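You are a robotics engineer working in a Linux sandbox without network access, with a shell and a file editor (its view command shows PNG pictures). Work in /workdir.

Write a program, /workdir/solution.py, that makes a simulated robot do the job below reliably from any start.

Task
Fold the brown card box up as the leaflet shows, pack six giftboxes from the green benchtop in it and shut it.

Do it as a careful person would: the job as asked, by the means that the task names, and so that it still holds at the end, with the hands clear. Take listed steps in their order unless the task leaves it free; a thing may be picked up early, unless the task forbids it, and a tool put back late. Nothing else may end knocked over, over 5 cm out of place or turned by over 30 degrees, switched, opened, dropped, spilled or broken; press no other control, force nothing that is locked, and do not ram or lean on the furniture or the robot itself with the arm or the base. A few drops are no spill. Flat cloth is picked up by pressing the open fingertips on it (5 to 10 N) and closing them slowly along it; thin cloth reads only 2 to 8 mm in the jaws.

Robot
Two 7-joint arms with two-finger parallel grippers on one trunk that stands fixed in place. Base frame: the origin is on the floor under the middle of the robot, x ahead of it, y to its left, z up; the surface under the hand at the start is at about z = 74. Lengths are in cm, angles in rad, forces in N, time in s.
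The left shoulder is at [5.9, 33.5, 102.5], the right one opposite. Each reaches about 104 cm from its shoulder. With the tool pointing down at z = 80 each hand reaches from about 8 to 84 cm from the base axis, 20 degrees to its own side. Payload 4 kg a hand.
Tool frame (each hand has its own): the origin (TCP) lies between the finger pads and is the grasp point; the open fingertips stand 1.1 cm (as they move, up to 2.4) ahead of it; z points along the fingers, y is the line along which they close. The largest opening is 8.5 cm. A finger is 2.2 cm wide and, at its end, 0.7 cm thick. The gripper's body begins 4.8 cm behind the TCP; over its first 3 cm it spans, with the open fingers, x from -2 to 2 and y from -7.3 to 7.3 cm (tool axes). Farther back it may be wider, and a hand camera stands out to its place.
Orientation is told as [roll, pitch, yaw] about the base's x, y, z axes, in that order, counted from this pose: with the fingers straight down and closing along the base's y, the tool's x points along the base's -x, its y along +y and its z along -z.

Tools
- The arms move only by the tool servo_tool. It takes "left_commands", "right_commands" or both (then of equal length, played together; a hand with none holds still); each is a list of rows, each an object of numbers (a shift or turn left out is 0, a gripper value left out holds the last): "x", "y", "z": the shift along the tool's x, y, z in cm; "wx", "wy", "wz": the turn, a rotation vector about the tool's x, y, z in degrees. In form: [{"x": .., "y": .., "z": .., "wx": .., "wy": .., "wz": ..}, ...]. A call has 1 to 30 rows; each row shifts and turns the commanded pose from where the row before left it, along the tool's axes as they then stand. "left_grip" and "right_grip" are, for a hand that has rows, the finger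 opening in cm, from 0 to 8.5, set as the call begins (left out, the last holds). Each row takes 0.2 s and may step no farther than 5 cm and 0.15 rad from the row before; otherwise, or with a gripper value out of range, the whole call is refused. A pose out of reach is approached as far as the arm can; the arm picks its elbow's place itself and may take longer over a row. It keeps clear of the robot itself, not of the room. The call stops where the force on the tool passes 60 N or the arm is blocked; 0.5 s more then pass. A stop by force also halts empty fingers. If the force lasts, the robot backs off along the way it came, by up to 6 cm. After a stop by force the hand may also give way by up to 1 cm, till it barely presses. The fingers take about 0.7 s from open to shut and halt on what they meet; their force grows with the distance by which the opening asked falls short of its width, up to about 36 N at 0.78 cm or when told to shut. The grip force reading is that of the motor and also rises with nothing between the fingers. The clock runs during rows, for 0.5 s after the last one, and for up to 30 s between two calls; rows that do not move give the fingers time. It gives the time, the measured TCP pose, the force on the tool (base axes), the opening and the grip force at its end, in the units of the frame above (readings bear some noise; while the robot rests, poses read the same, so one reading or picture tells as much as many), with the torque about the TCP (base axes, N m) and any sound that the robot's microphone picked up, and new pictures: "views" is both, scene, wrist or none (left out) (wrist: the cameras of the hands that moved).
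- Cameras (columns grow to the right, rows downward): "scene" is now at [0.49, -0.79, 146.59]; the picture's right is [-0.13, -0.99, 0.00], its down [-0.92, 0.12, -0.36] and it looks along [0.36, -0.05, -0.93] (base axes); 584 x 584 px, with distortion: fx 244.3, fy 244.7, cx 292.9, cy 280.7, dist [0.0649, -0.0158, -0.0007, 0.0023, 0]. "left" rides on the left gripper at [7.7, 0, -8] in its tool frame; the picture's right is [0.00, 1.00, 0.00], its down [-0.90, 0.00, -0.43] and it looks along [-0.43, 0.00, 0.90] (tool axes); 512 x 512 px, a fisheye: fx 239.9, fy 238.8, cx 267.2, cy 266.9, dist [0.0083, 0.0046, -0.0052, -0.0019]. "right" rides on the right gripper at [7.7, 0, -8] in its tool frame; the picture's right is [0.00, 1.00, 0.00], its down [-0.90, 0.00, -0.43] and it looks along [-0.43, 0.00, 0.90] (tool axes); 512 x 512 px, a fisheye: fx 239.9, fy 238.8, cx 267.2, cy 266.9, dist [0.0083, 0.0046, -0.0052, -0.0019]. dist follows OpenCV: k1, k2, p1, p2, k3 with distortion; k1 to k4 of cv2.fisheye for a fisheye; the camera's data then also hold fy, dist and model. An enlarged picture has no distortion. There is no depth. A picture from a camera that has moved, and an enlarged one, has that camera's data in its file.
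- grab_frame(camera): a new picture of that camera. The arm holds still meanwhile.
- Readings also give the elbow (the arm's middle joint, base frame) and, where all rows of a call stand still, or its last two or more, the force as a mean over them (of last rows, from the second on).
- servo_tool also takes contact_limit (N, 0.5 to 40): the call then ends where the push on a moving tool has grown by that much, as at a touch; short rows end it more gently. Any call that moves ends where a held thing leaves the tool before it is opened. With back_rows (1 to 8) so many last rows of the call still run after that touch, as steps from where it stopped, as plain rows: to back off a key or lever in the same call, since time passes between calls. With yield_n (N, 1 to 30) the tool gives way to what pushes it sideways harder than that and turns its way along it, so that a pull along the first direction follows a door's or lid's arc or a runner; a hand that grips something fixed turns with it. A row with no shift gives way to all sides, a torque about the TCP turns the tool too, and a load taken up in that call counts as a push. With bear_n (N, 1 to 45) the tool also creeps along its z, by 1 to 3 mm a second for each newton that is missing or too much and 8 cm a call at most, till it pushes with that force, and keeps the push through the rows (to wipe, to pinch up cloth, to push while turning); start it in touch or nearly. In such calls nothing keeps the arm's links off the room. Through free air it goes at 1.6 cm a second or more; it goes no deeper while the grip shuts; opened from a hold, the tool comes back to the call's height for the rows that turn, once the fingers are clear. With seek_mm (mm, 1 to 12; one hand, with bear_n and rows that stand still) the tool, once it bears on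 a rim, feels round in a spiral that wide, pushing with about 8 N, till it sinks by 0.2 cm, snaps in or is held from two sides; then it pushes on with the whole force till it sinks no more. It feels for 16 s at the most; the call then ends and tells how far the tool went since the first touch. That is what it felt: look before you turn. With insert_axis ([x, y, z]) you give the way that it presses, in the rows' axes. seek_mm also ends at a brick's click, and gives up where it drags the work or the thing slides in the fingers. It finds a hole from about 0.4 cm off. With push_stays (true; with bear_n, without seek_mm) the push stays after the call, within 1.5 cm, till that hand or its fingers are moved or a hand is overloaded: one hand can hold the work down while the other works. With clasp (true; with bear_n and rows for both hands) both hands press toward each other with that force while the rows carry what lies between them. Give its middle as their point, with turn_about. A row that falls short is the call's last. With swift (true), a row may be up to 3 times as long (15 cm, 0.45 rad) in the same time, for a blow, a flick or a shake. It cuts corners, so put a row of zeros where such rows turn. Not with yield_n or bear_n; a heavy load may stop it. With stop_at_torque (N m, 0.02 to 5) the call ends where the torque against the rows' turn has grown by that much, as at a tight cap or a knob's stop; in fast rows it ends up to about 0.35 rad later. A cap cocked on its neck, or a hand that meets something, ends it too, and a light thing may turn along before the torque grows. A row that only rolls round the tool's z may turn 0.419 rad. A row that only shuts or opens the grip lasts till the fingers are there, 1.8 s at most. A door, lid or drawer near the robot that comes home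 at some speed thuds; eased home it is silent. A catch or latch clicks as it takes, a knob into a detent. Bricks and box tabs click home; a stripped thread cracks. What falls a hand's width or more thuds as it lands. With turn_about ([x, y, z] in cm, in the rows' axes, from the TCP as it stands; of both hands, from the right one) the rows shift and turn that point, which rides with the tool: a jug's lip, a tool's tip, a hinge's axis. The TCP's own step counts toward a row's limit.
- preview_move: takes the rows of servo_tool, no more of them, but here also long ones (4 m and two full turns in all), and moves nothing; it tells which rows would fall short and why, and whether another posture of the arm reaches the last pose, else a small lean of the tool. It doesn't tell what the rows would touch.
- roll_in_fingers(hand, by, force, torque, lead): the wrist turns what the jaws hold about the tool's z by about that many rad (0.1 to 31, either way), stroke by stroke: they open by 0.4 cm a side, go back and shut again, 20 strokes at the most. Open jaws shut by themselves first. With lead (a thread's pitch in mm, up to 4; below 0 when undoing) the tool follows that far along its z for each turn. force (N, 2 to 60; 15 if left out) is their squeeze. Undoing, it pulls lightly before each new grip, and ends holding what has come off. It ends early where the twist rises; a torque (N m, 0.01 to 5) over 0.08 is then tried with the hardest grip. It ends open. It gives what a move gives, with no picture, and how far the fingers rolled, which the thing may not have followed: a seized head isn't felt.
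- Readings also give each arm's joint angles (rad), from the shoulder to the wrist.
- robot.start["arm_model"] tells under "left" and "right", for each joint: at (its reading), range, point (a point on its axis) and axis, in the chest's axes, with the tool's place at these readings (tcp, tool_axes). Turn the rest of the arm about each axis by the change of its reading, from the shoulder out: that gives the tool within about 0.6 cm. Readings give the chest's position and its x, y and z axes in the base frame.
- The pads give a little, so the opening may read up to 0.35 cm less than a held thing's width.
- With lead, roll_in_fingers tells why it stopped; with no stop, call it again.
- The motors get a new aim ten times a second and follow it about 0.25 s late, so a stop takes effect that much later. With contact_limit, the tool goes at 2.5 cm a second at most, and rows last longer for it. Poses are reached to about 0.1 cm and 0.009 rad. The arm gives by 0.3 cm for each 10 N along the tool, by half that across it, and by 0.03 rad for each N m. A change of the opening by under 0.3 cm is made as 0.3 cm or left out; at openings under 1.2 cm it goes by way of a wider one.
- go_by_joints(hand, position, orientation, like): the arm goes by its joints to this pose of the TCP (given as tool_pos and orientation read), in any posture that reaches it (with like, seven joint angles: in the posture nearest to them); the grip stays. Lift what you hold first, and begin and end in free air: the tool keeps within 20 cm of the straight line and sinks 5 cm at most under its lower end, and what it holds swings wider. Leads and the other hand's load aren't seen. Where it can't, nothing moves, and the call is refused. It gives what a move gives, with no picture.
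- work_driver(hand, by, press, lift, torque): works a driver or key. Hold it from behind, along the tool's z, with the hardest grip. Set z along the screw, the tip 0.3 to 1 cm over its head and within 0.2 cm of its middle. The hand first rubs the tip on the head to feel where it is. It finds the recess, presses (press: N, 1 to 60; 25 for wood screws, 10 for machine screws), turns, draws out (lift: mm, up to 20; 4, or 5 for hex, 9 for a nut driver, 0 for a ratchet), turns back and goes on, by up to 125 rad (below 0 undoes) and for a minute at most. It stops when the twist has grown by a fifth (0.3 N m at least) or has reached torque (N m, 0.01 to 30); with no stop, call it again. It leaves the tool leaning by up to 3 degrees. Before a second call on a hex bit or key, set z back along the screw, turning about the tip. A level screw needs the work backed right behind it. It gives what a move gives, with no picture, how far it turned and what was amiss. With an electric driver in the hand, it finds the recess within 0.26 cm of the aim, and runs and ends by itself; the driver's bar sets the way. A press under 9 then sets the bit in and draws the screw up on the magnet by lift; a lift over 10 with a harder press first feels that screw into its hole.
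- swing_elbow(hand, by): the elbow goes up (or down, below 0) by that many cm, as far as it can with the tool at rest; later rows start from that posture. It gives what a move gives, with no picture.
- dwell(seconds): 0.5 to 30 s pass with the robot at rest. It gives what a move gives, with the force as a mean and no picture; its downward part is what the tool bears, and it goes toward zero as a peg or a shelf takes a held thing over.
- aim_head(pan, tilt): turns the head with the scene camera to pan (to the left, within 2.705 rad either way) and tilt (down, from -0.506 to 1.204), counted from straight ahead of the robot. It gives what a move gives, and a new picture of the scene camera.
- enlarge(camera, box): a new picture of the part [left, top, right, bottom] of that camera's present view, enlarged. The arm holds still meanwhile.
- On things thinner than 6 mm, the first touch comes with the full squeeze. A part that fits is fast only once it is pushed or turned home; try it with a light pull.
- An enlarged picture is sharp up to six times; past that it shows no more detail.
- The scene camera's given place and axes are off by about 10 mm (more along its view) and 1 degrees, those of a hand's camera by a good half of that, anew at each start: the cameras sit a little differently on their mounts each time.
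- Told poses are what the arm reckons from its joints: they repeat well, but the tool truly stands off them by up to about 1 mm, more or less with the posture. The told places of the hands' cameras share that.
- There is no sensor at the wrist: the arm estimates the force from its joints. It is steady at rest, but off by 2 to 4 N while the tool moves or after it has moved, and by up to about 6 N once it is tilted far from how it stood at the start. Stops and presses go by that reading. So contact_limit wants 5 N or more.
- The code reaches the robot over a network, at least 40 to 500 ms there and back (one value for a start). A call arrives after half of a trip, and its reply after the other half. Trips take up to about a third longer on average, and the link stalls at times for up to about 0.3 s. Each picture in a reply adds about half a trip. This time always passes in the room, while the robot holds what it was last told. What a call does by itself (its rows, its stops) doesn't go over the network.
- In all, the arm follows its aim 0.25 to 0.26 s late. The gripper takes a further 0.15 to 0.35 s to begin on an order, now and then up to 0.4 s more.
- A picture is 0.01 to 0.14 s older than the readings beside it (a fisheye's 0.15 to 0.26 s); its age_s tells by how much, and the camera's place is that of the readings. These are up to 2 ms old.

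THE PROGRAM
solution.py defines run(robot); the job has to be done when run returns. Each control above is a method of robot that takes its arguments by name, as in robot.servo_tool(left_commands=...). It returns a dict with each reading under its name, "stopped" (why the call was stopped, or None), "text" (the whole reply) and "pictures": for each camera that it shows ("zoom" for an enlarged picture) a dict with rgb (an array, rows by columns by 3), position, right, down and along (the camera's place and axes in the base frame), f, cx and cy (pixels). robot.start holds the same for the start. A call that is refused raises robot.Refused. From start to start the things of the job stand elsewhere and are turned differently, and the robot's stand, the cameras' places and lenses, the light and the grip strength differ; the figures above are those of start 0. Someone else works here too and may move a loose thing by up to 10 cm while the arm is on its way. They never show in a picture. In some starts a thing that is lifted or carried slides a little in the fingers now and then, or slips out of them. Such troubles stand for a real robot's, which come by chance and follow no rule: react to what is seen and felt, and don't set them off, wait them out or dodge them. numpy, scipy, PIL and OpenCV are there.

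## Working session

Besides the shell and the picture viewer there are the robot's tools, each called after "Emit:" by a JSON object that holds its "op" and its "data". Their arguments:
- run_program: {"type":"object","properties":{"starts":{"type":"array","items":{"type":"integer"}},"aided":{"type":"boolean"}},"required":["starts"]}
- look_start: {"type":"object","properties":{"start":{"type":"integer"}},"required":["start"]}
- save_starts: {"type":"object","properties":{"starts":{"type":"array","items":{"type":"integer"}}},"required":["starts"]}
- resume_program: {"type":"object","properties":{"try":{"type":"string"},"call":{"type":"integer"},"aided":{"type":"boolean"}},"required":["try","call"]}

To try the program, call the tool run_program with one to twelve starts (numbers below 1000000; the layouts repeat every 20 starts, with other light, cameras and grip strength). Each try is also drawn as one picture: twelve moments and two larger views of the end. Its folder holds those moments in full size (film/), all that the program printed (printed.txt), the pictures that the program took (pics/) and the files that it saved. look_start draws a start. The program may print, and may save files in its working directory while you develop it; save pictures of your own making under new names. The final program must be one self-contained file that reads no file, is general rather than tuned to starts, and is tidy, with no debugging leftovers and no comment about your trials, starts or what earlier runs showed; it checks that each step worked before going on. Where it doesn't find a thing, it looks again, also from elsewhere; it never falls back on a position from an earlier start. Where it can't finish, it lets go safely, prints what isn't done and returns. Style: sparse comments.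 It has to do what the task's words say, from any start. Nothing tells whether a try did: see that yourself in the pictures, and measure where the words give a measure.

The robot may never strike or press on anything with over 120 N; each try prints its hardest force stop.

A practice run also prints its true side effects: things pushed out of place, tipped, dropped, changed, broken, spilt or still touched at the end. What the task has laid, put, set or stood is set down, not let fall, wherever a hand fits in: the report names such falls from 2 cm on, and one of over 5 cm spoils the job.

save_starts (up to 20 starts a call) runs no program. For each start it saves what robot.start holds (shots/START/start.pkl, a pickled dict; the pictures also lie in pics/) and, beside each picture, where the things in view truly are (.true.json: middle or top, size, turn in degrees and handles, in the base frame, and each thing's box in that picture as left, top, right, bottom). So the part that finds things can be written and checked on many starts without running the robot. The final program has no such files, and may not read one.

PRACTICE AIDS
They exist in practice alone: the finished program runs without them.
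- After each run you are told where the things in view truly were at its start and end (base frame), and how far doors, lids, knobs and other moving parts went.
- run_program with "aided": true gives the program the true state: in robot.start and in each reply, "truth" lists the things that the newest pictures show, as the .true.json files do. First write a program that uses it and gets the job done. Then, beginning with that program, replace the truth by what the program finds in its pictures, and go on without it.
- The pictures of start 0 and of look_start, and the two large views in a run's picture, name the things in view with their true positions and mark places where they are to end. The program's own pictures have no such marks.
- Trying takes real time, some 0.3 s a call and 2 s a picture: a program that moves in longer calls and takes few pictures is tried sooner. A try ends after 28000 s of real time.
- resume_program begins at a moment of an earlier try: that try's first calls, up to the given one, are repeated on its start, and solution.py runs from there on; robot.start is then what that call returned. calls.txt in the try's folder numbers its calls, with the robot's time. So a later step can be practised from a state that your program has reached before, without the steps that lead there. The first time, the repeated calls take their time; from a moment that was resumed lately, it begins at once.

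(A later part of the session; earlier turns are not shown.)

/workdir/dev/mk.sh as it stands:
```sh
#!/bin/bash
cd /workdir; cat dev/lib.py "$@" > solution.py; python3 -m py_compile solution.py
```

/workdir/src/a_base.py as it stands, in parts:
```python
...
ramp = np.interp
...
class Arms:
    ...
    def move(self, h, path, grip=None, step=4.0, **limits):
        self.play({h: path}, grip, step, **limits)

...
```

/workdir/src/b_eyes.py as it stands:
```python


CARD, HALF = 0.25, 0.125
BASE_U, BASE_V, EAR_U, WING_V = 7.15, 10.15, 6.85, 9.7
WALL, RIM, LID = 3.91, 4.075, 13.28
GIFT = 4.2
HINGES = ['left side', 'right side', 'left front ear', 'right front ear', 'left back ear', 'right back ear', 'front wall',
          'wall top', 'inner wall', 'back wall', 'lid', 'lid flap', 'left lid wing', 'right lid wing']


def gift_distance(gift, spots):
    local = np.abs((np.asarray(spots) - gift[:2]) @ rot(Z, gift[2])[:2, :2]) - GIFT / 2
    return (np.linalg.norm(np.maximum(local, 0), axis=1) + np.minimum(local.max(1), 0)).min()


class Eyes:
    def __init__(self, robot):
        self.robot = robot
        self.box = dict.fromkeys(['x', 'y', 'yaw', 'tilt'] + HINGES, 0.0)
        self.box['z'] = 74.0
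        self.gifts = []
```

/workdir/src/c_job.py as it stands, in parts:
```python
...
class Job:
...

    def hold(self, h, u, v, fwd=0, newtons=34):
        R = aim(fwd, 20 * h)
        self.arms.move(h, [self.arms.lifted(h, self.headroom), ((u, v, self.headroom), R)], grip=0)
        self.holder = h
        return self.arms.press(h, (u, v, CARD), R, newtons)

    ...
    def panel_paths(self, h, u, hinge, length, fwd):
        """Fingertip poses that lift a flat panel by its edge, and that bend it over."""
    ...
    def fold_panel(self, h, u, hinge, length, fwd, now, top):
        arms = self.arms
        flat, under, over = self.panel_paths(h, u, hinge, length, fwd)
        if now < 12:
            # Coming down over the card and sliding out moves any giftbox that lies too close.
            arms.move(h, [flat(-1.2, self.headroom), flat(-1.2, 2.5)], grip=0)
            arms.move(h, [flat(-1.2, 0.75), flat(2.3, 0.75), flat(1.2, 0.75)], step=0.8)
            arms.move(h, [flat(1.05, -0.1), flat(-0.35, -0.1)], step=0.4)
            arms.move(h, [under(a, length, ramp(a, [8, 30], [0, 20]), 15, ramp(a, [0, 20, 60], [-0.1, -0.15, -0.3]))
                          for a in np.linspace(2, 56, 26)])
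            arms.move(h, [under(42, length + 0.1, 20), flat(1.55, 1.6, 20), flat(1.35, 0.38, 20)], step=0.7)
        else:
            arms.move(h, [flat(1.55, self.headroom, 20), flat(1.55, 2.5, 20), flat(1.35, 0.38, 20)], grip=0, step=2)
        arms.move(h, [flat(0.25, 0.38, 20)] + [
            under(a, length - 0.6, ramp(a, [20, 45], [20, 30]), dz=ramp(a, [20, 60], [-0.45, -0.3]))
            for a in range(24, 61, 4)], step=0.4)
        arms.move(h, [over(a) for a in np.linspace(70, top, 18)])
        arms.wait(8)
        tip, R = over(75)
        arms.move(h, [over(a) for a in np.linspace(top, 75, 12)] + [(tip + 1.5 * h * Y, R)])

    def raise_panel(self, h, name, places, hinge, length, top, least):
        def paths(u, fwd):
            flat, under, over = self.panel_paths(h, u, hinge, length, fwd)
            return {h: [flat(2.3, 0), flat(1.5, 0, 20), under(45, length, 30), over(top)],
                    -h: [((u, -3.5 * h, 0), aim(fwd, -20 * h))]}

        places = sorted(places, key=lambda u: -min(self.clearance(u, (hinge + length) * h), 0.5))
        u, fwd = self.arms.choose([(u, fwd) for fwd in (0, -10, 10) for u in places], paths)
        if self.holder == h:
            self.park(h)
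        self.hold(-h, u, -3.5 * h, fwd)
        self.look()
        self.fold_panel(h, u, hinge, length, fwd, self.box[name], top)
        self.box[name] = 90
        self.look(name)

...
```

```bash
cd /workdir; cat src/dbg.py; cat src/mk.sh; cat runs/035_start0/log.txt; cat runs/035_start0/moves.txt | cut -c1-220
```

```text
# ---- development hooks ----
import pickle, sys, traceback, builtins
def log(*a):
    with open('log.txt', 'a') as f:
        f.write(' '.join(map(str, a)) + '\n')
def fmt(a, n=2):
    return '(' + ' '.join(f'{x:.{n}f}' for x in a) + ')'
class Spy:
    def __init__(s, robot):
        s.__dict__.update(robot=robot, n=0, start=robot.start, Refused=robot.Refused, last=robot.start)
    def __getattr__(s, name):
        def call(**kw):
            s.n += 1
            s.last = getattr(s.robot, name)(**kw)
            return s.last
        return call
TRUE = {}
def read_truth(r):
    seen = {}
    for t in r.get('truth', []):
        if t['name'] == 'brown card box':
            a = t['tilt']; yaw = t['yaw'] + 90; k = BASE_U * (1 - cs(a)[0])
            seen.update(x=t['centre'][0] - k * cs(yaw)[0], y=t['centre'][1] - k * cs(yaw)[1], yaw=yaw, tilt=a)
        elif 'now' in t:
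            seen[t['name'][15:]] = t['now']
    TRUE.update(seen)
    return seen
def show(seen):
    o = ''
    for tag, names in (('S', HINGES[0:2]), ('EF', HINGES[2:4]), ('EB', HINGES[4:6]), ('F', HINGES[6:9]), ('B', HINGES[9:12]), ('W', HINGES[12:])):
        if any(abs(seen.get(n, 0)) > 0.5 for n in names):
            o += tag + ':' + '/'.join(f'{seen[n]:.0f}' if n in seen else '?' for n in names) + ' '
    return o
def shots(e, hands, tag):
    seen, gifts, pics = {}, [], {}
    for h in hands:
        r = e.robot.grab_frame(camera=NAME[h]); seen.update(read_truth(r)); pics[h] = r['pictures'][NAME[h]]
        gifts += [t for t in r.get('truth', []) if t['name'] == 'giftbox']
    tools = {h: JOB.arms.tool(h) for h in BOTH}
    pickle.dump(dict(pics=pics, seen=seen, true=dict(TRUE), gifts=gifts, box=dict(e.box), tools=tools, grip=dict(JOB.arms.grip), tag=tag), open(f'v{e.robot.n:03d}.pkl', 'wb'))
    return seen, gifts
def t_track(e, hands, free):
    seen, gifts = shots(e, hands, free)
    d = vec(seen['x'] - e.box['x'], seen['y'] - e.box['y'], 0) @ rot(Z, e.box['yaw']) if 'x' in seen else vec(0, 0, 0)
    dy = seen.get('yaw', e.box['yaw']) - e.box['yaw']
    log(f"[{e.robot.n}] look", f"moved {fmt(d[:2], 1)} {dy:.0f}" if np.abs(d).max() > 0.25 or abs(dy) > 1 else '', f"tilt {seen['tilt']}" if seen.get('tilt') else '', show(seen))
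    e.box.update(seen)
    t_gifts(e, gifts)
def t_gifts(e, gifts):
    new = {tuple(t['centre'][:2]): t['yaw'] for t in gifts}
    old = [g for g in e.gifts if all(np.hypot(g[0] - x, g[1] - y) > 2 for x, y in new)]
    e.gifts = [(*p, a) for p, a in new.items()] + (old if len(new) + len(old) <= 6 else [])
def t_find_gifts(e, hands):
    seen, gifts = shots(e, hands, 'gifts'); t_gifts(e, gifts)
def t_find_blank(e):
    e.box.update(read_truth(e.robot.start)); t_gifts(e, [t for t in e.robot.start['truth'] if t['name'] == 'giftbox'])
def t_views(e, hands):
    seen, gifts = shots(e, hands, 'survey'); e.box.update(seen)
Eyes.track, Eyes.find_gifts, Eyes.find_blank, Eyes.add_views, Eyes.calibrate = t_track, t_find_gifts, t_find_blank, t_views, lambda e: None
_choose, _play = Arms.choose, Arms.play
def d_choose(s, options, paths):
    o = _choose(s, options, paths)
    m = min(s.margin(h, *p) for h, path in paths(*o).items() for p in path)
    who = sys._getframe(1).f_code.co_name
    if who != 'perch' and (o is not options[0] or m < 4): log(f'   {who} {fmt(o, 1)} room {m:.1f}')
    return o
def d_play(s, paths, grip=None, step=4.0, **kw):
    f = sys._getframe(1)
    while f.f_code.co_name in ('move', 'press'): f = f.f_back
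    try:
        _play(s, paths, grip, step, **kw)
    finally:
        with open('moves.txt', 'a') as o:
            o.write(f'[{s.robot.n}] {f.f_code.co_name}:{f.f_lineno} ' + ' | '.join(f"{NAME[h][0]} {fmt(s.pose(h)[0])} d{fmt(s.pose(h, True)[0] - s.pose(h)[0], 1)} F{fmt(s.force(h), 0)} w{s.width(h):.2f}" for h in paths) + ' ' + str(s.reply.get('heard', '')) + '\n')
        extra = [l for l in s.reply['text'].split('\n') if not l.startswith(('left', 'right', 'chest', 'head', 't:'))]
        if extra: log(f'   [{s.robot.n}] {f.f_code.co_name}:', ' '.join(extra)[:260])
Arms.choose, Arms.play = d_choose, d_play
def run(robot):
    global JOB
    JOB = Job(Spy(robot))
    try:
        steps = JOB.steps()
        for i in STEPS or range(len(steps)):
            log(f'-- step {i} at call {JOB.arms.robot.n}')
            steps[i]()
    except Exception:
        log(traceback.format_exc()[-700:])
        JOB.arms.robot.grab_frame(camera='scene')
STEPS = None
#!/bin/bash
cd /workdir/src; cat a_base.py b_eyes.py c_job.py "$@" > ../solution.py; python3 -m py_compile ../solution.py
-- step 0 at call 0
-- step 1 at call 9
[16] look   
[27] look   EB:-7/0 
-- step 2 at call 27
[35] look   S:84/? EF:-7/? EB:-7/0 
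[46] look   S:84/? EF:-7/? EB:-7/0 
-- step 3 at call 46
[56] look   S:84/? EF:-7/? EB:-7/0 
-- step 4 at call 56
[64] look   S:?/5 EB:-7/0 
[74] look   S:?/5 EF:89/-0 EB:89/0 
-- step 5 at call 74
[78] look   S:78/5 EF:89/? EB:89/0 
   lift_front (30.0 12.0) room 4.1
Traceback (most recent call last):
  File "solution.py", line 720, in run
    steps[i]()
    ~~~~~~~~^^
  File "solution.py", line 625, in <lambda>
    lambda: self.fold_ears(1), lambda: (self.park(*BOTH), self.look(), self.lift_front()), self.lock_front,
                                                                       ~~~~~~~~~~~~~~~^^
  File "solution.py", line 367, in lift_front
    self.take_sides(-1, 0, lean)
    ~~~~~~~~~~~~~~~^^^^^^^^^^^^^
  File "solution.py", line 352, in take_sides
    raise Blocked('missed the sides')
<run_path>.Blocked: missed the sides

[1] survey:617 l (7.97 14.04 15.97) d(0.0 -0.0 0.0) F(1 1 -1) w0.00 | r (7.98 -14.01 16.07) d(0.0 0.0 -0.1) F(1 -1 2) w0.00 
[4] survey:617 l (2.06 13.06 13.03) d(-0.1 -0.1 -0.0) F(2 0 0) w0.00 | r (2.01 -13.01 13.03) d(-0.0 0.0 -0.0) F(1 1 1) w0.00 
[7] survey:617 l (10.05 13.91 13.05) d(-0.1 0.1 -0.0) F(1 -1 0) w0.00 | r (10.01 -14.01 13.06) d(-0.0 0.0 -0.1) F(1 0 1) w0.00 
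[10] hold:234 r (-0.06 -3.46 9.97) d(0.1 -0.0 0.0) F(0 -0 1) w0.00 
[11] hold:236 r (-0.02 -3.51 1.15) d(0.0 0.0 0.0) F(-0 0 0) w0.00 
[12] hold:236 r (-0.04 -3.48 0.30) d(0.0 -0.0 -0.4) F(-0 -1 10) w0.00 
[13] hold:236 r (-0.06 -3.49 0.25) d(0.1 -0.2 -1.2) F(-4 -2 28) w0.00 
[14] hold:236 r (-0.05 -3.48 0.26) d(-0.1 -0.3 -1.5) F(-1 -1 31) w0.00 
[15] park:222 l (9.94 14.96 12.04) d(0.1 0.0 -0.0) F(1 0 -0) w0.00 
[17] fold_panel:274 l (-0.06 12.88 2.48) d(0.1 -0.0 0.0) F(1 0 0) w0.00 
[18] fold_panel:275 l (-0.05 15.27 0.73) d(0.1 -0.0 0.0) F(1 1 1) w0.00 
[19] fold_panel:276 l (-0.04 14.53 -0.00) d(0.0 -0.8 -0.1) F(2 13 5) w0.00 
[20] fold_panel:277 l (-0.00 13.23 2.59) d(0.0 -0.7 -0.2) F(1 13 6) w0.00 
[21] fold_panel:279 l (-0.06 15.42 0.39) d(0.1 -0.0 -0.0) F(2 -0 1) w0.00 
[22] fold_panel:282 l (0.05 12.87 2.37) d(-0.1 -0.4 -0.0) F(1 7 2) w0.00 
[23] fold_panel:285 l (0.04 7.85 2.37) d(-0.0 -0.4 -0.3) F(-1 8 8) w0.00 
[25] fold_panel:288 l (-0.01 13.43 3.12) d(0.0 -0.1 -0.0) F(1 -1 -1) w0.00 
[26] park:222 l (9.92 15.01 12.11) d(0.1 -0.0 -0.1) F(1 -1 0) w0.00 
[28] park:222 r (9.95 -15.08 12.03) d(0.1 0.1 -0.0) F(0 1 0) w0.00 
[29] hold:234 l (1.42 3.50 10.04) d(0.1 0.0 -0.0) F(1 0 0) w0.00 
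[30] hold:236 l (1.42 3.45 1.12) d(0.1 0.0 0.0) F(1 -1 0) w0.00 
[31] hold:236 l (1.51 3.55 0.33) d(-0.0 -0.1 -0.4) F(-2 1 12) w0.00 
[32] hold:236 l (1.50 3.55 0.29) d(-0.3 0.2 -1.2) F(-1 0 26) w0.00 
[33] hold:236 l (1.51 3.55 0.28) d(-0.4 0.2 -1.5) F(-0 1 30) w0.00 
[34] park:222 r (9.97 -15.05 12.07) d(0.0 0.0 -0.1) F(1 0 0) w0.00 
[36] fold_panel:274 r (1.44 -12.87 2.59) d(0.1 0.0 -0.1) F(-1 1 1) w0.00 
[37] fold_panel:275 r (1.46 -15.34 0.85) d(0.0 0.1 -0.1) F(-2 -2 -0) w0.00 
[38] fold_panel:276 r (1.43 -14.49 -0.00) d(0.1 0.8 -0.1) F(-3 -11 3) w0.00 
[39] fold_panel:277 r (1.45 -12.51 2.55) d(0.1 0.0 -0.1) F(0 -0 1) w0.00 
[40] fold_panel:279 r (1.42 -15.46 0.43) d(0.1 0.1 -0.1) F(-0 -0 1) w0.00 
[41] fold_panel:282 r (1.42 -12.51 2.35) d(0.1 0.1 -0.0) F(0 -1 0) w0.00 
[42] fold_panel:285 r (1.45 -7.51 2.06) d(0.1 0.0 0.0) F(-0 -1 0) w0.00 
[44] fold_panel:288 r (1.45 -13.39 3.05) d(0.1 0.0 0.0) F(1 1 1) w0.00 
[45] park:222 r (9.98 -15.03 12.05) d(0.0 0.0 -0.0) F(-0 -0 0) w0.00 
[47] fold_ear:323 r (9.09 -13.05 0.66) d(0.1 0.0 -0.0) F(-0 -1 -0) w0.00 
[48] fold_ear:324 r (4.40 -7.58 0.59) d(0.0 0.1 0.1) F(-0 -1 0) w0.00 
[50] fold_ear:326 r (9.67 -8.10 6.41) d(0.0 0.1 0.1) F(0 -0 -2) w0.00 
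[51] fold_ear:323 r (-9.19 -13.16 0.61) d(0.0 0.1 0.0) F(-2 -0 1) w0.00 
[52] fold_ear:324 r (-4.44 -7.58 0.56) d(0.0 0.1 0.1) F(1 -0 -1) w0.00 
[54] fold_ear:326 r (-9.72 -8.15 6.46) d(0.0 0.1 0.0) F(0 -2 -1) w0.00 
[55] park:222 r (9.97 -15.02 11.99) d(0.0 0.0 0.0) F(-1 -1 1) w0.00 
[57] park:222 l (10.04 15.06 12.06) d(-0.0 -0.1 -0.1) F(1 0 -0) w0.00 
[58] hold:234 r (0.06 -3.56 9.93) d(-0.1 0.1 0.1) F(1 -0 -0) w0.00 
[59] hold:236 r (0.03 -3.61 1.05) d(-0.0 0.1 0.1) F(1 0 2) w0.00 
[60] hold:236 r (0.07 -3.56 0.26) d(-0.1 0.1 -0.4) F(-1 -1 12) w0.00 
[61] hold:236 r (0.07 -3.56 0.22) d(-0.3 -0.1 -1.2) F(-1 -3 26) w0.00 
[62] hold:236 r (0.07 -3.55 0.21) d(-0.3 -0.3 -1.5) F(0 -2 33) w0.00 
[63] park:222 l (9.94 15.02 12.09) d(0.1 -0.0 -0.1) F(1 0 0) w0.00 
[65] fold_ear:323 l (9.08 13.09 0.67) d(0.1 -0.1 -0.0) F(0 0 -0) w0.00 
[66] fold_ear:324 l (4.41 7.51 0.72) d(0.0 -0.0 -0.1) F(2 -0 0) w0.00 
[68] fold_ear:326 l (9.72 7.98 6.53) d(-0.0 0.0 -0.0) F(1 1 -1) w0.00 
[69] fold_ear:323 l (-9.12 13.11 0.64) d(-0.0 -0.1 0.0) F(1 1 0) w0.00 
[70] fold_ear:324 l (-4.39 7.58 0.67) d(-0.0 -0.1 -0.0) F(-1 -0 -0) w0.00 
[72] fold_ear:326 l (-9.73 8.11 6.51) d(0.0 -0.1 -0.0) F(1 -0 -1) w0.00 
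[73] park:222 l (9.98 15.01 11.98) d(0.0 -0.0 0.0) F(1 0 1) w0.00 
[75] park:222 l (10.02 15.03 11.96) d(-0.0 -0.0 0.0) F(1 0 -0) w0.00 | r (10.01 -15.13 11.96) d(-0.0 0.1 0.0) F(0 0 -1) w0.00 
[76] park:222 l (10.02 15.03 11.95) d(-0.0 -0.0 0.0) F(1 0 -0) w0.00 | r (10.01 -15.13 11.97) d(-0.0 0.1 0.0) F(0 0 -1) w0.00 
[79] take_sides:349 l (0.15 10.20 1.48) d(0.0 -0.1 0.1) F(-0 2 -0) w3.60 | r (0.13 -10.27 1.53) d(0.0 0.1 0.0) F(-0 -0 -1) w3.60 
[80] take_sides:350 l (-0.02 10.15 1.30) d(0.0 0.0 -0.0) F(1 2 -0) w0.32 | r (0.00 -10.26 1.21) d(-0.0 0.1 0.1) F(-0 -1 0) w0.00 
```

```bash
cd /workdir; cat > src/x_lift.py <<'EOF'

PUSH, HOLD = 20, 42
def x_fold(self, h, u, hinge, length, fwd, now, top):
    arms = self.arms
    flat, under, over = self.panel_paths(h, u, hinge, length, fwd)
    arms.move(h, [flat(-1.2, self.headroom), flat(-1.2, 2.5)], grip=0)
    arms.move(h, [flat(-1.2, 0.75), flat(2.3, 0.75), flat(1.2, 0.75)], step=0.8)
    arms.move(h, [flat(1.05, -0.15), flat(0.5 - 0.065 * PUSH, -0.15)], step=0.4)
    for a0, a1 in ((2, 14), (16, 28), (30, 42), (44, 56)):
        arms.move(h, [under(a, length - 0.1, ramp(a, [8, 30], [0, 20]), PUSH * 1.08, ramp(a, [0, 20, 60], [-0.1, -0.15, -0.3]))
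                      for a in np.arange(a0, a1 + 1, 2)])
    arms.move(h, [under(42, length + 0.1, 20), flat(1.55, 1.6, 20), flat(1.35, 0.38, 20)], step=0.7)
    arms.move(h, [flat(1.55, 3, 20)], step=0.7)
Job.fold_panel = x_fold
_hold = Job.hold
Job.hold = lambda s, h, u, v, fwd=0, newtons=34: _hold(s, h, u, v, fwd, HOLD)
STEPS = [0, 1, 2]
EOF
src/mk.sh dbg.py x_lift.py; echo ok
```

```text
ok
```

Emit:
{"op": "run_program", "data": {"starts": [0,1,2,3], "aided": true}}

```text
start 0: the program ran to its end; ended at 77 s after 46 calls; force stops 0; side effects: order box is still touched; picture: runs/036_start0/film.png
truly, at the start (base frame, cm): brown card box middle [42.2, 2.9, 74.1], turned -91.0 degrees; giftbox middle [28.6, 23.1, 74.8], turned -115.0 degrees; brown card box inside top [42.4, 2.9, 74.3], turned -91.0 degrees; giftbox middle [42.4, 23.7, 74.8], turned -90.0 degrees; giftbox middle [52.7, -21.5, 74.8], turned -63.0 degrees; giftbox middle [29.4, -20.5, 74.8], turned -96.0 degrees; giftbox middle [51.0, 22.2, 74.8], turned -61.0 degrees; giftbox middle [38.8, -16.4, 74.8], turned -116.0 degrees; brown card box right back ear middle [51.0, -9.3, 74.1], turned to 0.0 degrees (shut 90.0, open 0.0); brown card box right lid wing middle [60.0, -8.6, 74.1], turned to 0.0 degrees (shut 90.0, open 0.0); brown card box right side middle [42.0, -9.2, 74.1], turned to 0.0 degrees (shut 90.0, open 0.0); brown card box left back ear middle [51.5, 14.8, 74.1], turned to 0.0 degrees (shut 90.0, open 0.0); brown card box left side middle [42.5, 15.0, 74.1], turned to 0.0 degrees (shut 90.0, open 0.0); brown card box back wall middle [51.3, 2.8, 74.1], turned to -0.0 degrees (shut 90.0, open 0.0); brown card box lid middle [59.9, 2.6, 74.1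], turned to 0.0 degrees (shut 90.0, open 0.0); brown card box right front ear middle [32.7, -9.0, 74.1], turned to 0.0 degrees (shut 90.0, open 0.0)
truly, at the end (base frame, cm): brown card box middle [42.1, 2.8, 74.1], turned -91.0 degrees; giftbox middle [28.6, 23.1, 74.8], turned -115.0 degrees; brown card box inside top [42.3, 2.8, 74.3], turned -91.0 degrees; giftbox middle [42.4, 23.7, 74.8], turned -90.0 degrees; giftbox middle [52.7, -21.5, 74.8], turned -63.0 degrees; giftbox middle [29.4, -20.5, 74.8], turned -96.0 degrees; giftbox middle [51.0, 22.2, 74.8], turned -61.0 degrees; giftbox middle [38.8, -16.4, 74.8], turned -116.0 degrees; brown card box left side middle [42.3, 14.8, 74.7], turned to 16.3 degrees (shut 90.0, open 0.0); brown card box back wall middle [51.3, 2.6, 74.1], turned to 0.0 degrees (shut 90.0, open 0.0); brown card box left back ear middle [51.4, 14.6, 74.7], turned to 0.0 degrees (shut 90.0, open 0.0); brown card box front wall middle [33.0, 2.9, 74.2], turned to 0.0 degrees (shut 90.0, open 0.0); brown card box left front ear middle [33.1, 14.9, 74.7], turned to 0.0 degrees (shut 90.0, open 0.0); brown card box wall top middle [30.7, 3.0, 74.2], turned to -0.0 degrees (shut 90.0, open 0.0); brown card box right back ear middle [51.0, -9.4, 74.7], turned to 0.0 degrees (shut 90.0, open 0.0); brown card box inner wall middle [28.5, 3.0, 74.2], turned to -0.0 degrees (shut 90.0, open 0.0)
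truly, parts that move: brown card box right back ear turns from 90 (shut) to 0 (open) degrees: 0 at the start, 0 to 0 on the way, 0 at the end; brown card box right lid wing turns from 90 (shut) to 0 (open) degrees: 0 at the start, 0 to 0 on the way, 0 at the end; brown card box right side turns from 90 (shut) to 0 (open) degrees: 0 at the start, 0 to 42.1 on the way, 17 at the end; brown card box left back ear turns from 90 (shut) to 0 (open) degrees: 0 at the start, 0 to 0 on the way, 0 at the end; brown card box left side turns from 90 (shut) to 0 (open) degrees: 0 at the start, 0 to 40.9 on the way, 16.3 at the end; brown card box back wall turns from 90 (shut) to 0 (open) degrees: -0 at the start, -0 to -0 on the way, 0 at the end; brown card box lid turns from 90 (shut) to 0 (open) degrees: 0 at the start, 0 to 0 on the way, -0 at the end; brown card box right front ear turns from 90 (shut) to 0 (open) degrees: 0 at the start, 0 to 0 on the way, 0 at the end

start 1: the program ran to its end; ended at 84 s after 46 calls; force stops 0; side effects: order box is still touched; picture: runs/036_start1/film.png
truly, at the start (base frame, cm): brown card box middle [38.3, -2.6, 74.1], turned -74.0 degrees; giftbox middle [48.8, 20.1, 74.8], turned -81.0 degrees; brown card box inside top [38.5, -2.6, 74.3], turned -74.0 degrees; giftbox middle [42.3, -32.3, 74.8], turned -53.0 degrees; giftbox middle [49.8, -19.8, 74.8], turned -105.0 degrees; giftbox middle [24.5, -25.0, 74.8], turned -63.0 degrees; giftbox middle [30.3, 20.3, 74.8], turned -69.0 degrees; giftbox middle [37.0, 19.7, 74.8], turned -82.0 degrees; brown card box left lid wing middle [52.5, 13.1, 74.1], turned to 0.0 degrees (shut 90.0, open 0.0); brown card box left back ear middle [43.7, 11.5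, 74.1], turned to 0.0 degrees (shut 90.0, open 0.0); brown card box lid middle [55.4, 2.3, 74.1], turned to 0.0 degrees (shut 90.0, open 0.0); brown card box lid flap middle [63.2, 4.6, 74.1], turned to 0.0 degrees (shut 90.0, open 0.0); brown card box back wall middle [47.1, -0.1, 74.1], turned to -0.0 degrees (shut 90.0, open 0.0); brown card box left side middle [35.0, 9.0, 74.1], turned to 0.0 degrees (shut 90.0, open 0.0); brown card box right back ear middle [50.4, -11.7, 74.1], turned to 0.0 degrees (shut 90.0, open 0.0); brown card box right side middle [41.7, -14.3, 74.1], turned to 0.0 degrees (shut 90.0, open 0.0)
truly, at the end (base frame, cm): brown card box middle [38.3, -2.8, 74.1], turned -74.0 degrees; giftbox middle [48.8, 20.1, 74.8], turned -81.0 degrees; brown card box inside top [38.5, -2.7, 74.3], turned -74.0 degrees; giftbox middle [42.3, -32.3, 74.8], turned -53.0 degrees; giftbox middle [49.8, -19.8, 74.8], turned -105.0 degrees; giftbox middle [24.5, -25.0, 74.8], turned -63.0 degrees; giftbox middle [30.3, 20.3, 74.8], turned -69.0 degrees; giftbox middle [37.0, 19.7, 74.8], turned -82.0 degrees; brown card box left side middle [34.9, 8.8, 74.7], turned to 14.8 degrees (shut 90.0, open 0.0); brown card box back wall middle [47.1, -0.2, 74.1], turned to 0.0 degrees (shut 90.0, open 0.0); brown card box front wall middle [29.5, -5.3, 74.2], turned to 0.0 degrees (shut 90.0, open 0.0); brown card box left back ear middle [43.6, 11.3, 74.6], turned to 0.0 degrees (shut 90.0, open 0.0); brown card box left front ear middle [26.1, 6.2, 74.6], turned to 0.0 degrees (shut 90.0, open 0.0); brown card box wall top middle [27.3, -6.0, 74.2], turned to -0.0 degrees (shut 90.0, open 0.0); brown card box right back ear middle [50.3, -11.8, 74.7], turned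 to 0.0 degrees (shut 90.0, open 0.0); brown card box inner wall middle [25.2, -6.6, 74.2], turned to -0.0 degrees (shut 90.0, open 0.0)
truly, parts that move: brown card box left lid wing turns from 90 (shut) to 0 (open) degrees: 0 at the start, 0 to 0 on the way, -0 at the end; brown card box left back ear turns from 90 (shut) to 0 (open) degrees: 0 at the start, 0 to 0 on the way, 0 at the end; brown card box lid turns from 90 (shut) to 0 (open) degrees: 0 at the start, 0 to 0 on the way, -0 at the end; brown card box lid flap turns from 90 (shut) to 0 (open) degrees: 0 at the start, 0 to 0 on the way, 0 at the end; brown card box back wall turns from 90 (shut) to 0 (open) degrees: -0 at the start, -0 to -0 on the way, 0 at the end; brown card box left side turns from 90 (shut) to 0 (open) degrees: 0 at the start, 0 to 37.9 on the way, 14.8 at the end; brown card box right back ear turns from 90 (shut) to 0 (open) degrees: 0 at the start, 0 to 0 on the way, 0 at the end; brown card box right side turns from 90 (shut) to 0 (open) degrees: 0 at the start, 0 to 42 on the way, 17 at the end

start 2: the program ran to its end; ended at 75 s after 46 calls; force stops 0; side effects: order box is still touched; picture: runs/036_start2/film.png
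truly, at the start (base frame, cm): brown card box middle [44.3, 9.2, 74.1], turned -93.0 degrees; giftbox middle [64.8, 29.7, 74.8], turned -51.0 degrees; brown card box inside top [44.5, 9.2, 74.3], turned -93.0 degrees; giftbox middle [37.0, 33.9, 74.8], turned -98.0 degrees; giftbox middle [48.8, -11.7, 74.8], turned -72.0 degrees; giftbox middle [41.5, -12.2, 74.8], turned -105.0 degrees; giftbox middle [46.6, 36.4, 74.8], turned -100.0 degrees; giftbox middle [57.4, -9.1, 74.8], turned -89.0 degrees; brown card box right back ear middle [52.8, -3.3, 74.1], turned to 0.0 degrees (shut 90.0, open 0.0); brown card box left side middle [45.0, 21.3, 74.1], turned to 0.0 degrees (shut 90.0, open 0.0); brown card box left back ear middle [54.0, 20.8, 74.1], turned to 0.0 degrees (shut 90.0, open 0.0); brown card box right lid wing middle [61.7, -2.8, 74.1], turned to 0.0 degrees (shut 90.0, open 0.0); brown card box right side middle [43.7, -2.9, 74.1], turned to 0.0 degrees (shut 90.0, open 0.0); brown card box left front ear middle [35.7, 21.8, 74.1], turned to 0.0 degrees (shut 90.0, open 0.0); brown card box left lid wing middle [62.9, 19.5, 74.1], turned to 0.0 degrees (shut 90.0, open 0.0); yellow earring card middle [52.6, -33.4, 77.5], turned -90.0 degrees
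truly, at the end (base frame, cm): brown card box middle [44.2, 9.1, 74.1], turned -93.0 degrees; giftbox middle [64.8, 29.7, 74.8], turned -51.0 degrees; brown card box inside top [44.4, 9.1, 74.3], turned -93.0 degrees; giftbox middle [37.0, 33.9, 74.8], turned -98.0 degrees; giftbox middle [48.8, -11.7, 74.8], turned -72.0 degrees; giftbox middle [41.5, -12.2, 74.8], turned -105.0 degrees; giftbox middle [46.6, 36.4, 74.8], turned -100.0 degrees; giftbox middle [57.4, -9.1, 74.8], turned -89.0 degrees; brown card box left side middle [44.8, 21.1, 74.7], turned to 17.4 degrees (shut 90.0, open 0.0); brown card box back wall middle [53.3, 8.6, 74.1], turned to 0.0 degrees (shut 90.0, open 0.0); brown card box front wall middle [35.1, 9.5, 74.2], turned to 0.0 degrees (shut 90.0, open 0.0); brown card box left back ear middle [53.8, 20.6, 74.7], turned to 0.0 degrees (shut 90.0, open 0.0); brown card box left front ear middle [35.6, 21.5, 74.7], turned to 0.0 degrees (shut 90.0, open 0.0); brown card box wall top middle [32.8, 9.7, 74.2], turned to -0.0 degrees (shut 90.0, open 0.0); brown card box right back ear middle [52.6, -3.4, 74.7], turned to 0.0 degrees (shut 90.0, open 0.0); brown card box inner wall middle [30.6, 9.8, 74.2], turned to -0.0 degrees (shut 90.0, open 0.0)
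truly, parts that move: brown card box right back ear turns from 90 (shut) to 0 (open) degrees: 0 at the start, 0 to 0 on the way, 0 at the end; brown card box left side turns from 90 (shut) to 0 (open) degrees: 0 at the start, 0 to 43.2 on the way, 17.4 at the end; brown card box left back ear turns from 90 (shut) to 0 (open) degrees: 0 at the start, 0 to 0 on the way, 0 at the end; brown card box right lid wing turns from 90 (shut) to 0 (open) degrees: 0 at the start, 0 to 0 on the way, 0 at the end; brown card box right side turns from 90 (shut) to 0 (open) degrees: 0 at the start, 0 to 43.2 on the way, 17.4 at the end; brown card box left front ear turns from 90 (shut) to 0 (open) degrees: 0 at the start, 0 to 0 on the way, 0 at the end; brown card box left lid wing turns from 90 (shut) to 0 (open) degrees: 0 at the start, 0 to 0 on the way, 0 at the end; brown card box back wall turns from 90 (shut) to 0 (open) degrees: -0 at the start, -0 to -0 on the way, 0 at the end

start 3: the program ran to its end; ended at 74 s after 46 calls; force stops 0; side effects: order box is still touched; picture: runs/036_start3/film.png
truly, at the start (base frame, cm): brown card box middle [51.9, -7.4, 74.1], turned -101.0 degrees; giftbox middle [49.1, 14.9, 74.8], turned -68.0 degrees; brown card box inside top [52.1, -7.4, 74.3], turned -101.0 degrees; giftbox middle [68.2, 7.6, 74.8], turned -95.0 degrees; giftbox middle [38.8, 15.4, 74.8], turned -97.0 degrees; giftbox middle [61.5, -26.5, 74.8], turned -87.0 degrees; giftbox middle [46.7, -25.7, 74.8], turned -110.0 degrees; giftbox middle [57.7, -32.7, 74.8], turned -94.0 degrees; brown card box left side middle [54.1, 4.5, 74.1], turned to 0.0 degrees (shut 90.0, open 0.0); brown card box left front ear middle [45.0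, 6.2, 74.1], turned to 0.0 degrees (shut 90.0, open 0.0); brown card box left back ear middle [63.0, 2.9, 74.1], turned to 0.0 degrees (shut 90.0, open 0.0); brown card box front wall middle [42.9, -5.7, 74.1], turned to -0.0 degrees (shut 90.0, open 0.0); brown card box wall top middle [40.7, -5.3, 74.1], turned to -0.0 degrees (shut 90.0, open 0.0); brown card box back wall middle [60.9, -9.0, 74.1], turned to -0.0 degrees (shut 90.0, open 0.0); brown card box left lid wing middle [71.6, 0.3, 74.1], turned to 0.0 degrees (shut 90.0, open 0.0); brown card box inner wall middle [38.5, -4.9, 74.1], turned to 0.0 degrees (shut 90.0, open 0.0)
truly, at the end (base frame, cm): brown card box middle [51.8, -7.5, 74.1], turned -101.0 degrees; giftbox middle [49.1, 14.9, 74.8], turned -68.0 degrees; brown card box inside top [51.9, -7.5, 74.3], turned -101.0 degrees; giftbox middle [68.2, 7.6, 74.8], turned -95.0 degrees; giftbox middle [38.8, 15.4, 74.8], turned -97.0 degrees; giftbox middle [61.5, -26.5, 74.8], turned -87.0 degrees; giftbox middle [46.7, -25.7, 74.8], turned -110.0 degrees; giftbox middle [57.7, -32.7, 74.8], turned -94.0 degrees; brown card box back wall middle [60.7, -9.2, 74.2], turned to 0.0 degrees (shut 90.0, open 0.0); brown card box left side middle [54.0, 4.3, 74.7], turned to 17.3 degrees (shut 90.0, open 0.0); brown card box left back ear middle [62.9, 2.6, 74.7], turned to 0.0 degrees (shut 90.0, open 0.0); brown card box front wall middle [42.8, -5.8, 74.2], turned to 0.0 degrees (shut 90.0, open 0.0); brown card box right back ear middle [58.4, -21.0, 74.7], turned to 0.0 degrees (shut 90.0, open 0.0); brown card box left front ear middle [44.9, 6.0, 74.7], turned to 0.0 degrees (shut 90.0, open 0.0); brown card box lid middle [69.2, -10.8,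 74.2], turned to -0.0 degrees (shut 90.0, open 0.0); brown card box wall top middle [40.5, -5.4, 74.2], turned to -0.0 degrees (shut 90.0, open 0.0)
truly, parts that move: brown card box left side turns from 90 (shut) to 0 (open) degrees: 0 at the start, 0 to 43.1 on the way, 17.3 at the end; brown card box left front ear turns from 90 (shut) to 0 (open) degrees: 0 at the start, 0 to 0 on the way, 0 at the end; brown card box left back ear turns from 90 (shut) to 0 (open) degrees: 0 at the start, 0 to 0 on the way, 0 at the end; brown card box front wall turns from 90 (shut) to 0 (open) degrees: -0 at the start, -0 to -0 on the way, 0 at the end; brown card box wall top turns from 90 (shut) to 0 (open) degrees: -0 at the start, -0 to -0 on the way, -0 at the end; brown card box back wall turns from 90 (shut) to 0 (open) degrees: -0 at the start, -0 to -0 on the way, 0 at the end; brown card box left lid wing turns from 90 (shut) to 0 (open) degrees: 0 at the start, 0 to 0 on the way, -0 at the end; brown card box inner wall turns from 90 (shut) to 0 (open) degrees: 0 at the start, 0 to 0 on the way, -0 at the end
```

```bash
cd /workdir; for k in 0 1 3; do grep -E "x_fold|hold" runs/036_start$k/moves.txt | sed -n '5p;8,12p;19p;22,26p' | cut -c1-120; echo; done
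```

```text
[14] hold:236 r (0.04 -3.52 0.24) d(-0.3 -0.4 -1.8) F(-3 -1 38) w0.00 
[19] x_fold:732 l (0.08 14.47 -0.00) d(-0.1 -1.2 -0.1) F(1 19 5) w0.00 
[20] x_fold:734 l (0.09 14.36 0.50) d(-0.1 -1.2 0.1) F(2 17 -0) w0.00 
[21] x_fold:734 l (0.11 14.08 1.04) d(-0.1 -1.1 0.1) F(2 17 1) w0.00 
[22] x_fold:734 l (0.13 13.76 1.80) d(-0.1 -1.1 -0.1) F(1 17 4) w0.00 
[23] x_fold:734 l (0.12 13.29 2.45) d(-0.1 -1.1 -0.3) F(1 18 9) w0.00 
[33] hold:236 l (1.55 3.61 0.28) d(-0.4 0.4 -1.9) F(-2 2 40) w0.00 
[38] x_fold:732 r (1.44 -14.50 -0.05) d(0.1 1.3 -0.1) F(-3 -18 6) w0.00 
[39] x_fold:734 r (1.45 -14.42 0.36) d(0.1 1.2 0.2) F(-0 -14 -1) w0.00 
[40] x_fold:734 r (1.49 -14.15 0.96) d(0.0 1.2 0.2) F(1 -16 -0) w0.00 
[41] x_fold:734 r (1.49 -13.82 1.65) d(0.0 1.2 0.1) F(-2 -17 2) w0.00 
[42] x_fold:734 r (1.51 -13.27 2.35) d(-0.0 1.0 -0.2) F(-3 -17 8) w0.00 

[14] hold:236 r (4.53 -3.55 0.23) d(-0.4 -0.2 -1.9) F(-3 -0 38) w0.00 
[19] x_fold:732 l (4.64 14.54 -0.02) d(-0.1 -1.3 -0.1) F(-1 22 10) w0.00 
[20] x_fold:734 l (4.63 14.44 0.24) d(-0.1 -1.2 0.3) F(3 16 -1) w0.00 
[21] x_fold:734 l (4.64 14.14 0.90) d(-0.1 -1.1 0.2) F(1 18 -2) w0.00 
[22] x_fold:734 l (4.63 13.82 1.52) d(-0.1 -1.2 0.2) F(2 20 3) w0.00 
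[23] x_fold:734 l (4.64 13.37 2.16) d(-0.1 -1.1 0.0) F(1 20 7) w0.00 
[33] hold:236 l (0.07 3.52 0.23) d(-0.2 0.6 -1.9) F(-1 6 40) w0.00 
[38] x_fold:732 r (0.04 -14.45 -0.05) d(-0.0 1.2 -0.1) F(-0 -16 4) w0.00 
[39] x_fold:734 r (0.06 -14.36 0.46) d(-0.1 1.1 0.1) F(1 -15 -2) w0.00 
[40] x_fold:734 r (0.05 -14.12 1.04) d(-0.1 1.1 0.1) F(-0 -13 -2) w0.00 
[41] x_fold:734 r (0.08 -13.76 1.68) d(-0.1 1.1 0.0) F(-2 -16 1) w0.00 
[42] x_fold:734 r (0.10 -13.26 2.38) d(-0.1 1.0 -0.2) F(-3 -17 7) w0.00 

[14] hold:236 r (-0.01 -3.58 0.24) d(-0.4 -0.6 -2.0) F(-1 -1 37) w0.00 
[19] x_fold:732 l (0.02 14.52 -0.00) d(-0.0 -1.3 -0.1) F(-5 16 5) w0.00 
[20] x_fold:734 l (0.07 14.40 0.41) d(-0.1 -1.2 0.2) F(-4 14 -2) w0.00 
[21] x_fold:734 l (0.09 14.15 0.97) d(-0.1 -1.2 0.2) F(-3 14 -3) w0.00 
[22] x_fold:734 l (0.11 13.83 1.65) d(-0.1 -1.2 0.1) F(-4 15 0) w0.00 
[23] x_fold:734 l (0.12 13.29 2.44) d(-0.1 -1.1 -0.3) F(-5 13 4) w0.00 
[33] hold:236 l (3.01 3.52 0.26) d(-0.5 0.4 -2.2) F(-6 0 32) w0.00 
[38] x_fold:732 r (3.02 -14.51 -0.03) d(-0.0 1.3 -0.1) F(-1 -17 6) w0.00 
[39] x_fold:734 r (3.03 -14.35 0.38) d(-0.0 1.1 0.2) F(3 -14 -1) w0.00 
[40] x_fold:734 r (3.06 -14.13 0.88) d(-0.1 1.1 0.2) F(3 -14 -0) w0.00 
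[41] x_fold:734 r (3.07 -13.75 1.61) d(-0.1 1.1 0.1) F(1 -17 1) w0.00 
[42] x_fold:734 r (3.09 -13.19 2.35) d(-0.1 1.0 -0.2) F(0 -17 7) w0.00 
```

```bash
cd /workdir; python3 - <<'EOF'
import re
p='src/c_job.py'; s=open(p).read()
s=s.replace("""            arms.move(h, [flat(1.05, -0.1), flat(-0.35, -0.1)], step=0.4)
            arms.move(h, [under(a, length, ramp(a, [8, 30], [0, 20]), 15, ramp(a, [0, 20, 60], [-0.1, -0.15, -0.3]))
                          for a in np.linspace(2, 56, 26)])
""","""            arms.move(h, [flat(1.05, -0.15), flat(-0.8, -0.15)], step=0.4)
            arms.move(h, [under(a, length - 0.1, ramp(a, [8, 30], [0, 20]), 21, ramp(a, [0, 20, 60], [-0.1, -0.15, -0.3]))
                          for a in np.linspace(2, 60, 29)])
""")
s=s.replace("def hold(self, h, u, v, fwd=0, newtons=34):","def hold(self, h, u, v, fwd=0, newtons=34):")
s=s.replace("self.hold(-h, u, -3.5 * h, fwd)","self.hold(-h, u, -3.5 * h, fwd, 42)")
open(p,'w').write(s)
EOF
src/mk.sh dbg.py; echo ok
```

```text
ok
```

Emit:
{"op": "run_program", "data": {"starts": [0], "aided": true}}

```text
start 0: the program ran to its end; ended at 287 s after 107 calls; force stops 0; side effects: order box is still touched; order box inner is still touched; picture: runs/037_start0/film.png
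truly, at the start (base frame, cm): brown card box middle [42.2, 2.9, 74.1], turned -91.0 degrees; giftbox middle [28.6, 23.1, 74.8], turned -115.0 degrees; brown card box inside top [42.4, 2.9, 74.3], turned -91.0 degrees; giftbox middle [42.4, 23.7, 74.8], turned -90.0 degrees; giftbox middle [52.7, -21.5, 74.8], turned -63.0 degrees; giftbox middle [29.4, -20.5, 74.8], turned -96.0 degrees; giftbox middle [51.0, 22.2, 74.8], turned -61.0 degrees; giftbox middle [38.8, -16.4, 74.8], turned -116.0 degrees; brown card box right back ear middle [51.0, -9.3, 74.1], turned to 0.0 degrees (shut 90.0, open 0.0); brown card box right lid wing middle [60.0, -8.6, 74.1], turned to 0.0 degrees (shut 90.0, open 0.0); brown card box right side middle [42.0, -9.2, 74.1], turned to 0.0 degrees (shut 90.0, open 0.0); brown card box left back ear middle [51.5, 14.8, 74.1], turned to 0.0 degrees (shut 90.0, open 0.0); brown card box left side middle [42.5, 15.0, 74.1], turned to 0.0 degrees (shut 90.0, open 0.0); brown card box back wall middle [51.3, 2.8, 74.1], turned to -0.0 degrees (shut 90.0, open 0.0); brown card box lid middle [59.9, 2.6, 74.1], turned to 0.0 degrees (shut 90.0, open 0.0); brown card box right front ear middle [32.7, -9.0, 74.1], turned to 0.0 degrees (shut 90.0, open 0.0)
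truly, at the end (base frame, cm): brown card box middle [42.0, 2.5, 74.1], turned -91.0 degrees; giftbox middle [28.6, 23.1, 74.8], turned -115.0 degrees; brown card box inside top [42.2, 2.5, 74.3], turned -91.0 degrees; giftbox middle [42.4, 23.7, 74.8], turned -90.0 degrees; giftbox middle [52.7, -21.5, 74.8], turned -63.0 degrees; giftbox middle [29.4, -20.5, 74.8], turned -96.0 degrees; giftbox middle [51.0, 22.2, 74.8], turned -61.0 degrees; giftbox middle [38.8, -16.4, 74.8], turned -116.0 degrees; brown card box wall top middle [35.2, 2.7, 78.0], turned to 96.4 degrees (shut 90.0, open 0.0); brown card box inner wall middle [36.7, 2.6, 76.5], turned to 44.0 degrees (shut 90.0, open 0.0); brown card box front wall middle [34.8, 2.7, 76.1], turned to 90.1 degrees (shut 90.0, open 0.0); brown card box right back ear middle [48.8, -5.5, 76.1], turned to 87.0 degrees (shut 90.0, open 0.0); brown card box back wall middle [51.1, 2.3, 74.1], turned to -0.0 degrees (shut 90.0, open 0.0); brown card box right side middle [41.8, -7.6, 76.1], turned to 90.4 degrees (shut 90.0, open 0.0); brown card box right front ear middle [35.1, -5.1, 76.1], turned to 91.4 degrees (shut 90.0, open 0.0); brown card box left front ear middle [35.4, 10.4, 76.1], turned to 91.5 degrees (shut 90.0, open 0.0)
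truly, parts that move: brown card box right back ear turns from 90 (shut) to 0 (open) degrees: 0 at the start, -13.3 to 149.7 on the way, 87 at the end; brown card box right lid wing turns from 90 (shut) to 0 (open) degrees: 0 at the start, 0 to 0 on the way, 0 at the end; brown card box right side turns from 90 (shut) to 0 (open) degrees: 0 at the start, 0 to 140.6 on the way, 90.4 at the end; brown card box left back ear turns from 90 (shut) to 0 (open) degrees: 0 at the start, -17.4 to 152 on the way, 88.3 at the end; brown card box left side turns from 90 (shut) to 0 (open) degrees: 0 at the start, 0 to 142 on the way, 84.3 at the end; brown card box back wall turns from 90 (shut) to 0 (open) degrees: -0 at the start, -0.6 to 2.8 on the way, -0 at the end; brown card box lid turns from 90 (shut) to 0 (open) degrees: 0 at the start, 0 to 0.1 on the way, 0 at the end; brown card box right front ear turns from 90 (shut) to 0 (open) degrees: 0 at the start, -13.4 to 151.1 on the way, 91.4 at the end
```

```bash
cd /workdir; cat runs/037_start0/log.txt; tail -22 runs/037_start0/moves.txt | cut -c1-150
```

```text
-- step 0 at call 0
-- step 1 at call 9
[16] look   
[27] look   EB:-6/0 
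-- step 2 at call 27
[35] look   S:84/? EF:-6/? EB:-6/0 
[46] look   S:84/83 EF:-6/? EB:-6/-1 
-- step 3 at call 46
[56] look   S:84/76 EF:-6/? EB:-6/87 
-- step 4 at call 56
[64] look   S:?/76 EF:?/88 EB:-6/87 
[74] look   S:?/76 EF:89/88 EB:88/87 
-- step 5 at call 74
[78] look   S:80/76 EF:?/88 EB:88/87 
   lift_front (30.0 12.0) room 4.3
[88] look   S:84/84 EF:88/87 EB:88/87 
-- step 6 at call 88
   lock_front (1.0 -27.0 0.0) room 4.7
[95] look   S:84/83 EF:?/87 EB:88/87 F:37/?/? 
   [106] lock_front: stopped in row 6 (left hand): the held thing left the tool; the commanded pose is now the measured one
.7, 0.65, 0, 2.7)], grip=2.7, step=0.3)
    ~~~~~~~~~^^^^^^^^^^^^^^^^^^^^^^^^^^^^^^^^^^^^^^^^^^^^^^^^^^^^^^^^^^^^^^^^^^^^^^^^^^^^^^^^^^
  File "solution.py", line 150, in move
    self.play({h: path}, grip, step, **limits)
    ~~~~~~~~~^^^^^^^^^^^^^^^^^^^^^^^^^^^^^^^^^
  File "solution.py", line 706, in d_play
    _play(s, paths, grip, step, **kw)
    ~~~~~^^^^^^^^^^^^^^^^^^^^^^^^^^^^
  File "solution.py", line 138, in play
    self.check(poses)
    ~~~~~~~~~~^^^^^^^
  File "solution.py", line 147, in check
    raise Blocked(self.reply['stopped'] or 'a hand fell short')
<run_path>.Blocked: stopped in row 6 (left hand): the held thing left the tool; the commanded pose is now the measured one

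[79] take_sides:349 l (0.14 10.16 1.47) d(0.0 -0.0 0.1) F(1 2 0) w3.60 | r (0.19 -10.28 1.49) d(-0.0 0.1 0.1) F(-3 -1 -1) w3.60 
[80] take_sides:350 l (0.02 10.09 1.22) d(-0.0 0.1 0.1) F(0 -0 -1) w0.28 | r (0.03 -10.18 1.28) d(-0.0 0.0 0.0) F(-1 0 -2) w0.28 
[81] lift_front:368 l (5.85 10.10 7.21) d(0.1 0.1 -0.1) F(-1 -4 5) w0.28 | r (5.84 -10.18 7.30) d(0.1 0.0 -0.2) F(-0 2 5) w0.28 
[83] lift_front:370 l (-0.03 10.12 1.58) d(0.0 0.0 -0.3) F(-3 0 8) w0.28 | r (0.01 -10.18 1.63) d(-0.0 0.0 -0.3) F(-3 2 8) w0.28 
[84] leave_sides:356 l (0.18 10.17 1.48) d(-0.0 -0.0 0.1) F(0 2 -1) w3.00 | r (0.13 -10.27 1.53) d(0.0 0.1 0.0) F(-2 -0 -0) w3.00 
[85] leave_sides:357 l (4.04 10.19 8.15) d(-0.0 -0.0 0.1) F(-1 2 -1) w3.00 | r (4.05 -10.24 8.24) d(-0.0 0.1 -0.0) F(-2 0 -1) w3.00 
[86] park:222 l (6.06 15.05 12.02) d(-0.1 -0.1 -0.0) F(0 -1 0) w3.00 | r (5.98 -15.07 11.98) d(0.0 0.1 0.0) F(0 1 0) w3.00 
[89] hold:234 r (3.90 -2.99 9.95) d(0.1 -0.0 0.1) F(-2 -0 1) w0.00 
[90] hold:236 r (3.98 -3.15 1.41) d(0.0 0.1 0.0) F(-1 -0 1) w0.00 
[91] hold:236 r (4.05 -3.05 0.53) d(-0.0 0.1 -0.4) F(-3 -3 8) w0.00 
[92] hold:236 r (4.04 -3.05 0.47) d(-0.2 -0.2 -1.3) F(-5 -3 27) w0.00 
[93] hold:236 r (4.04 -3.05 0.46) d(-0.4 -0.4 -1.7) F(-3 -3 34) w0.00 
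[94] park:222 l (1.99 15.01 12.02) d(0.0 -0.0 -0.0) F(0 1 -1) w3.00 
[96] lock_front:414 l (-16.76 0.05 2.51) d(-0.0 -0.1 0.1) F(1 0 1) w0.00 
[97] lock_front:415 l (-8.37 -0.03 6.81) d(0.1 0.0 0.1) F(-1 -0 -1) w0.00 
[99] lock_front:416 l (-3.94 -0.03 4.30) d(0.1 0.0 -2.1) F(-13 10 48) w0.00 
[101] lock_front:418 l (-10.51 0.01 9.01) d(0.0 -0.0 -0.0) F(1 -1 0) w0.00 
[102] lock_front:420 l (-11.38 0.05 4.95) d(0.0 -0.1 0.1) F(1 -2 1) w4.20 
[103] lock_front:421 l (-5.46 0.04 3.58) d(0.0 -0.0 -0.2) F(-0 -0 6) w4.36 
[104] lock_front:422 l (-5.18 0.05 3.10) d(-0.2 -0.0 -0.4) F(0 0 10) w4.52 
[105] lock_front:423 l (-5.60 0.03 2.62) d(-0.0 -0.0 -0.3) F(-0 2 8) w3.48 
[106] lock_front:425 l (-5.90 -0.02 1.84) d(0.0 0.0 0.0) F(3 0 4) w2.56 
```

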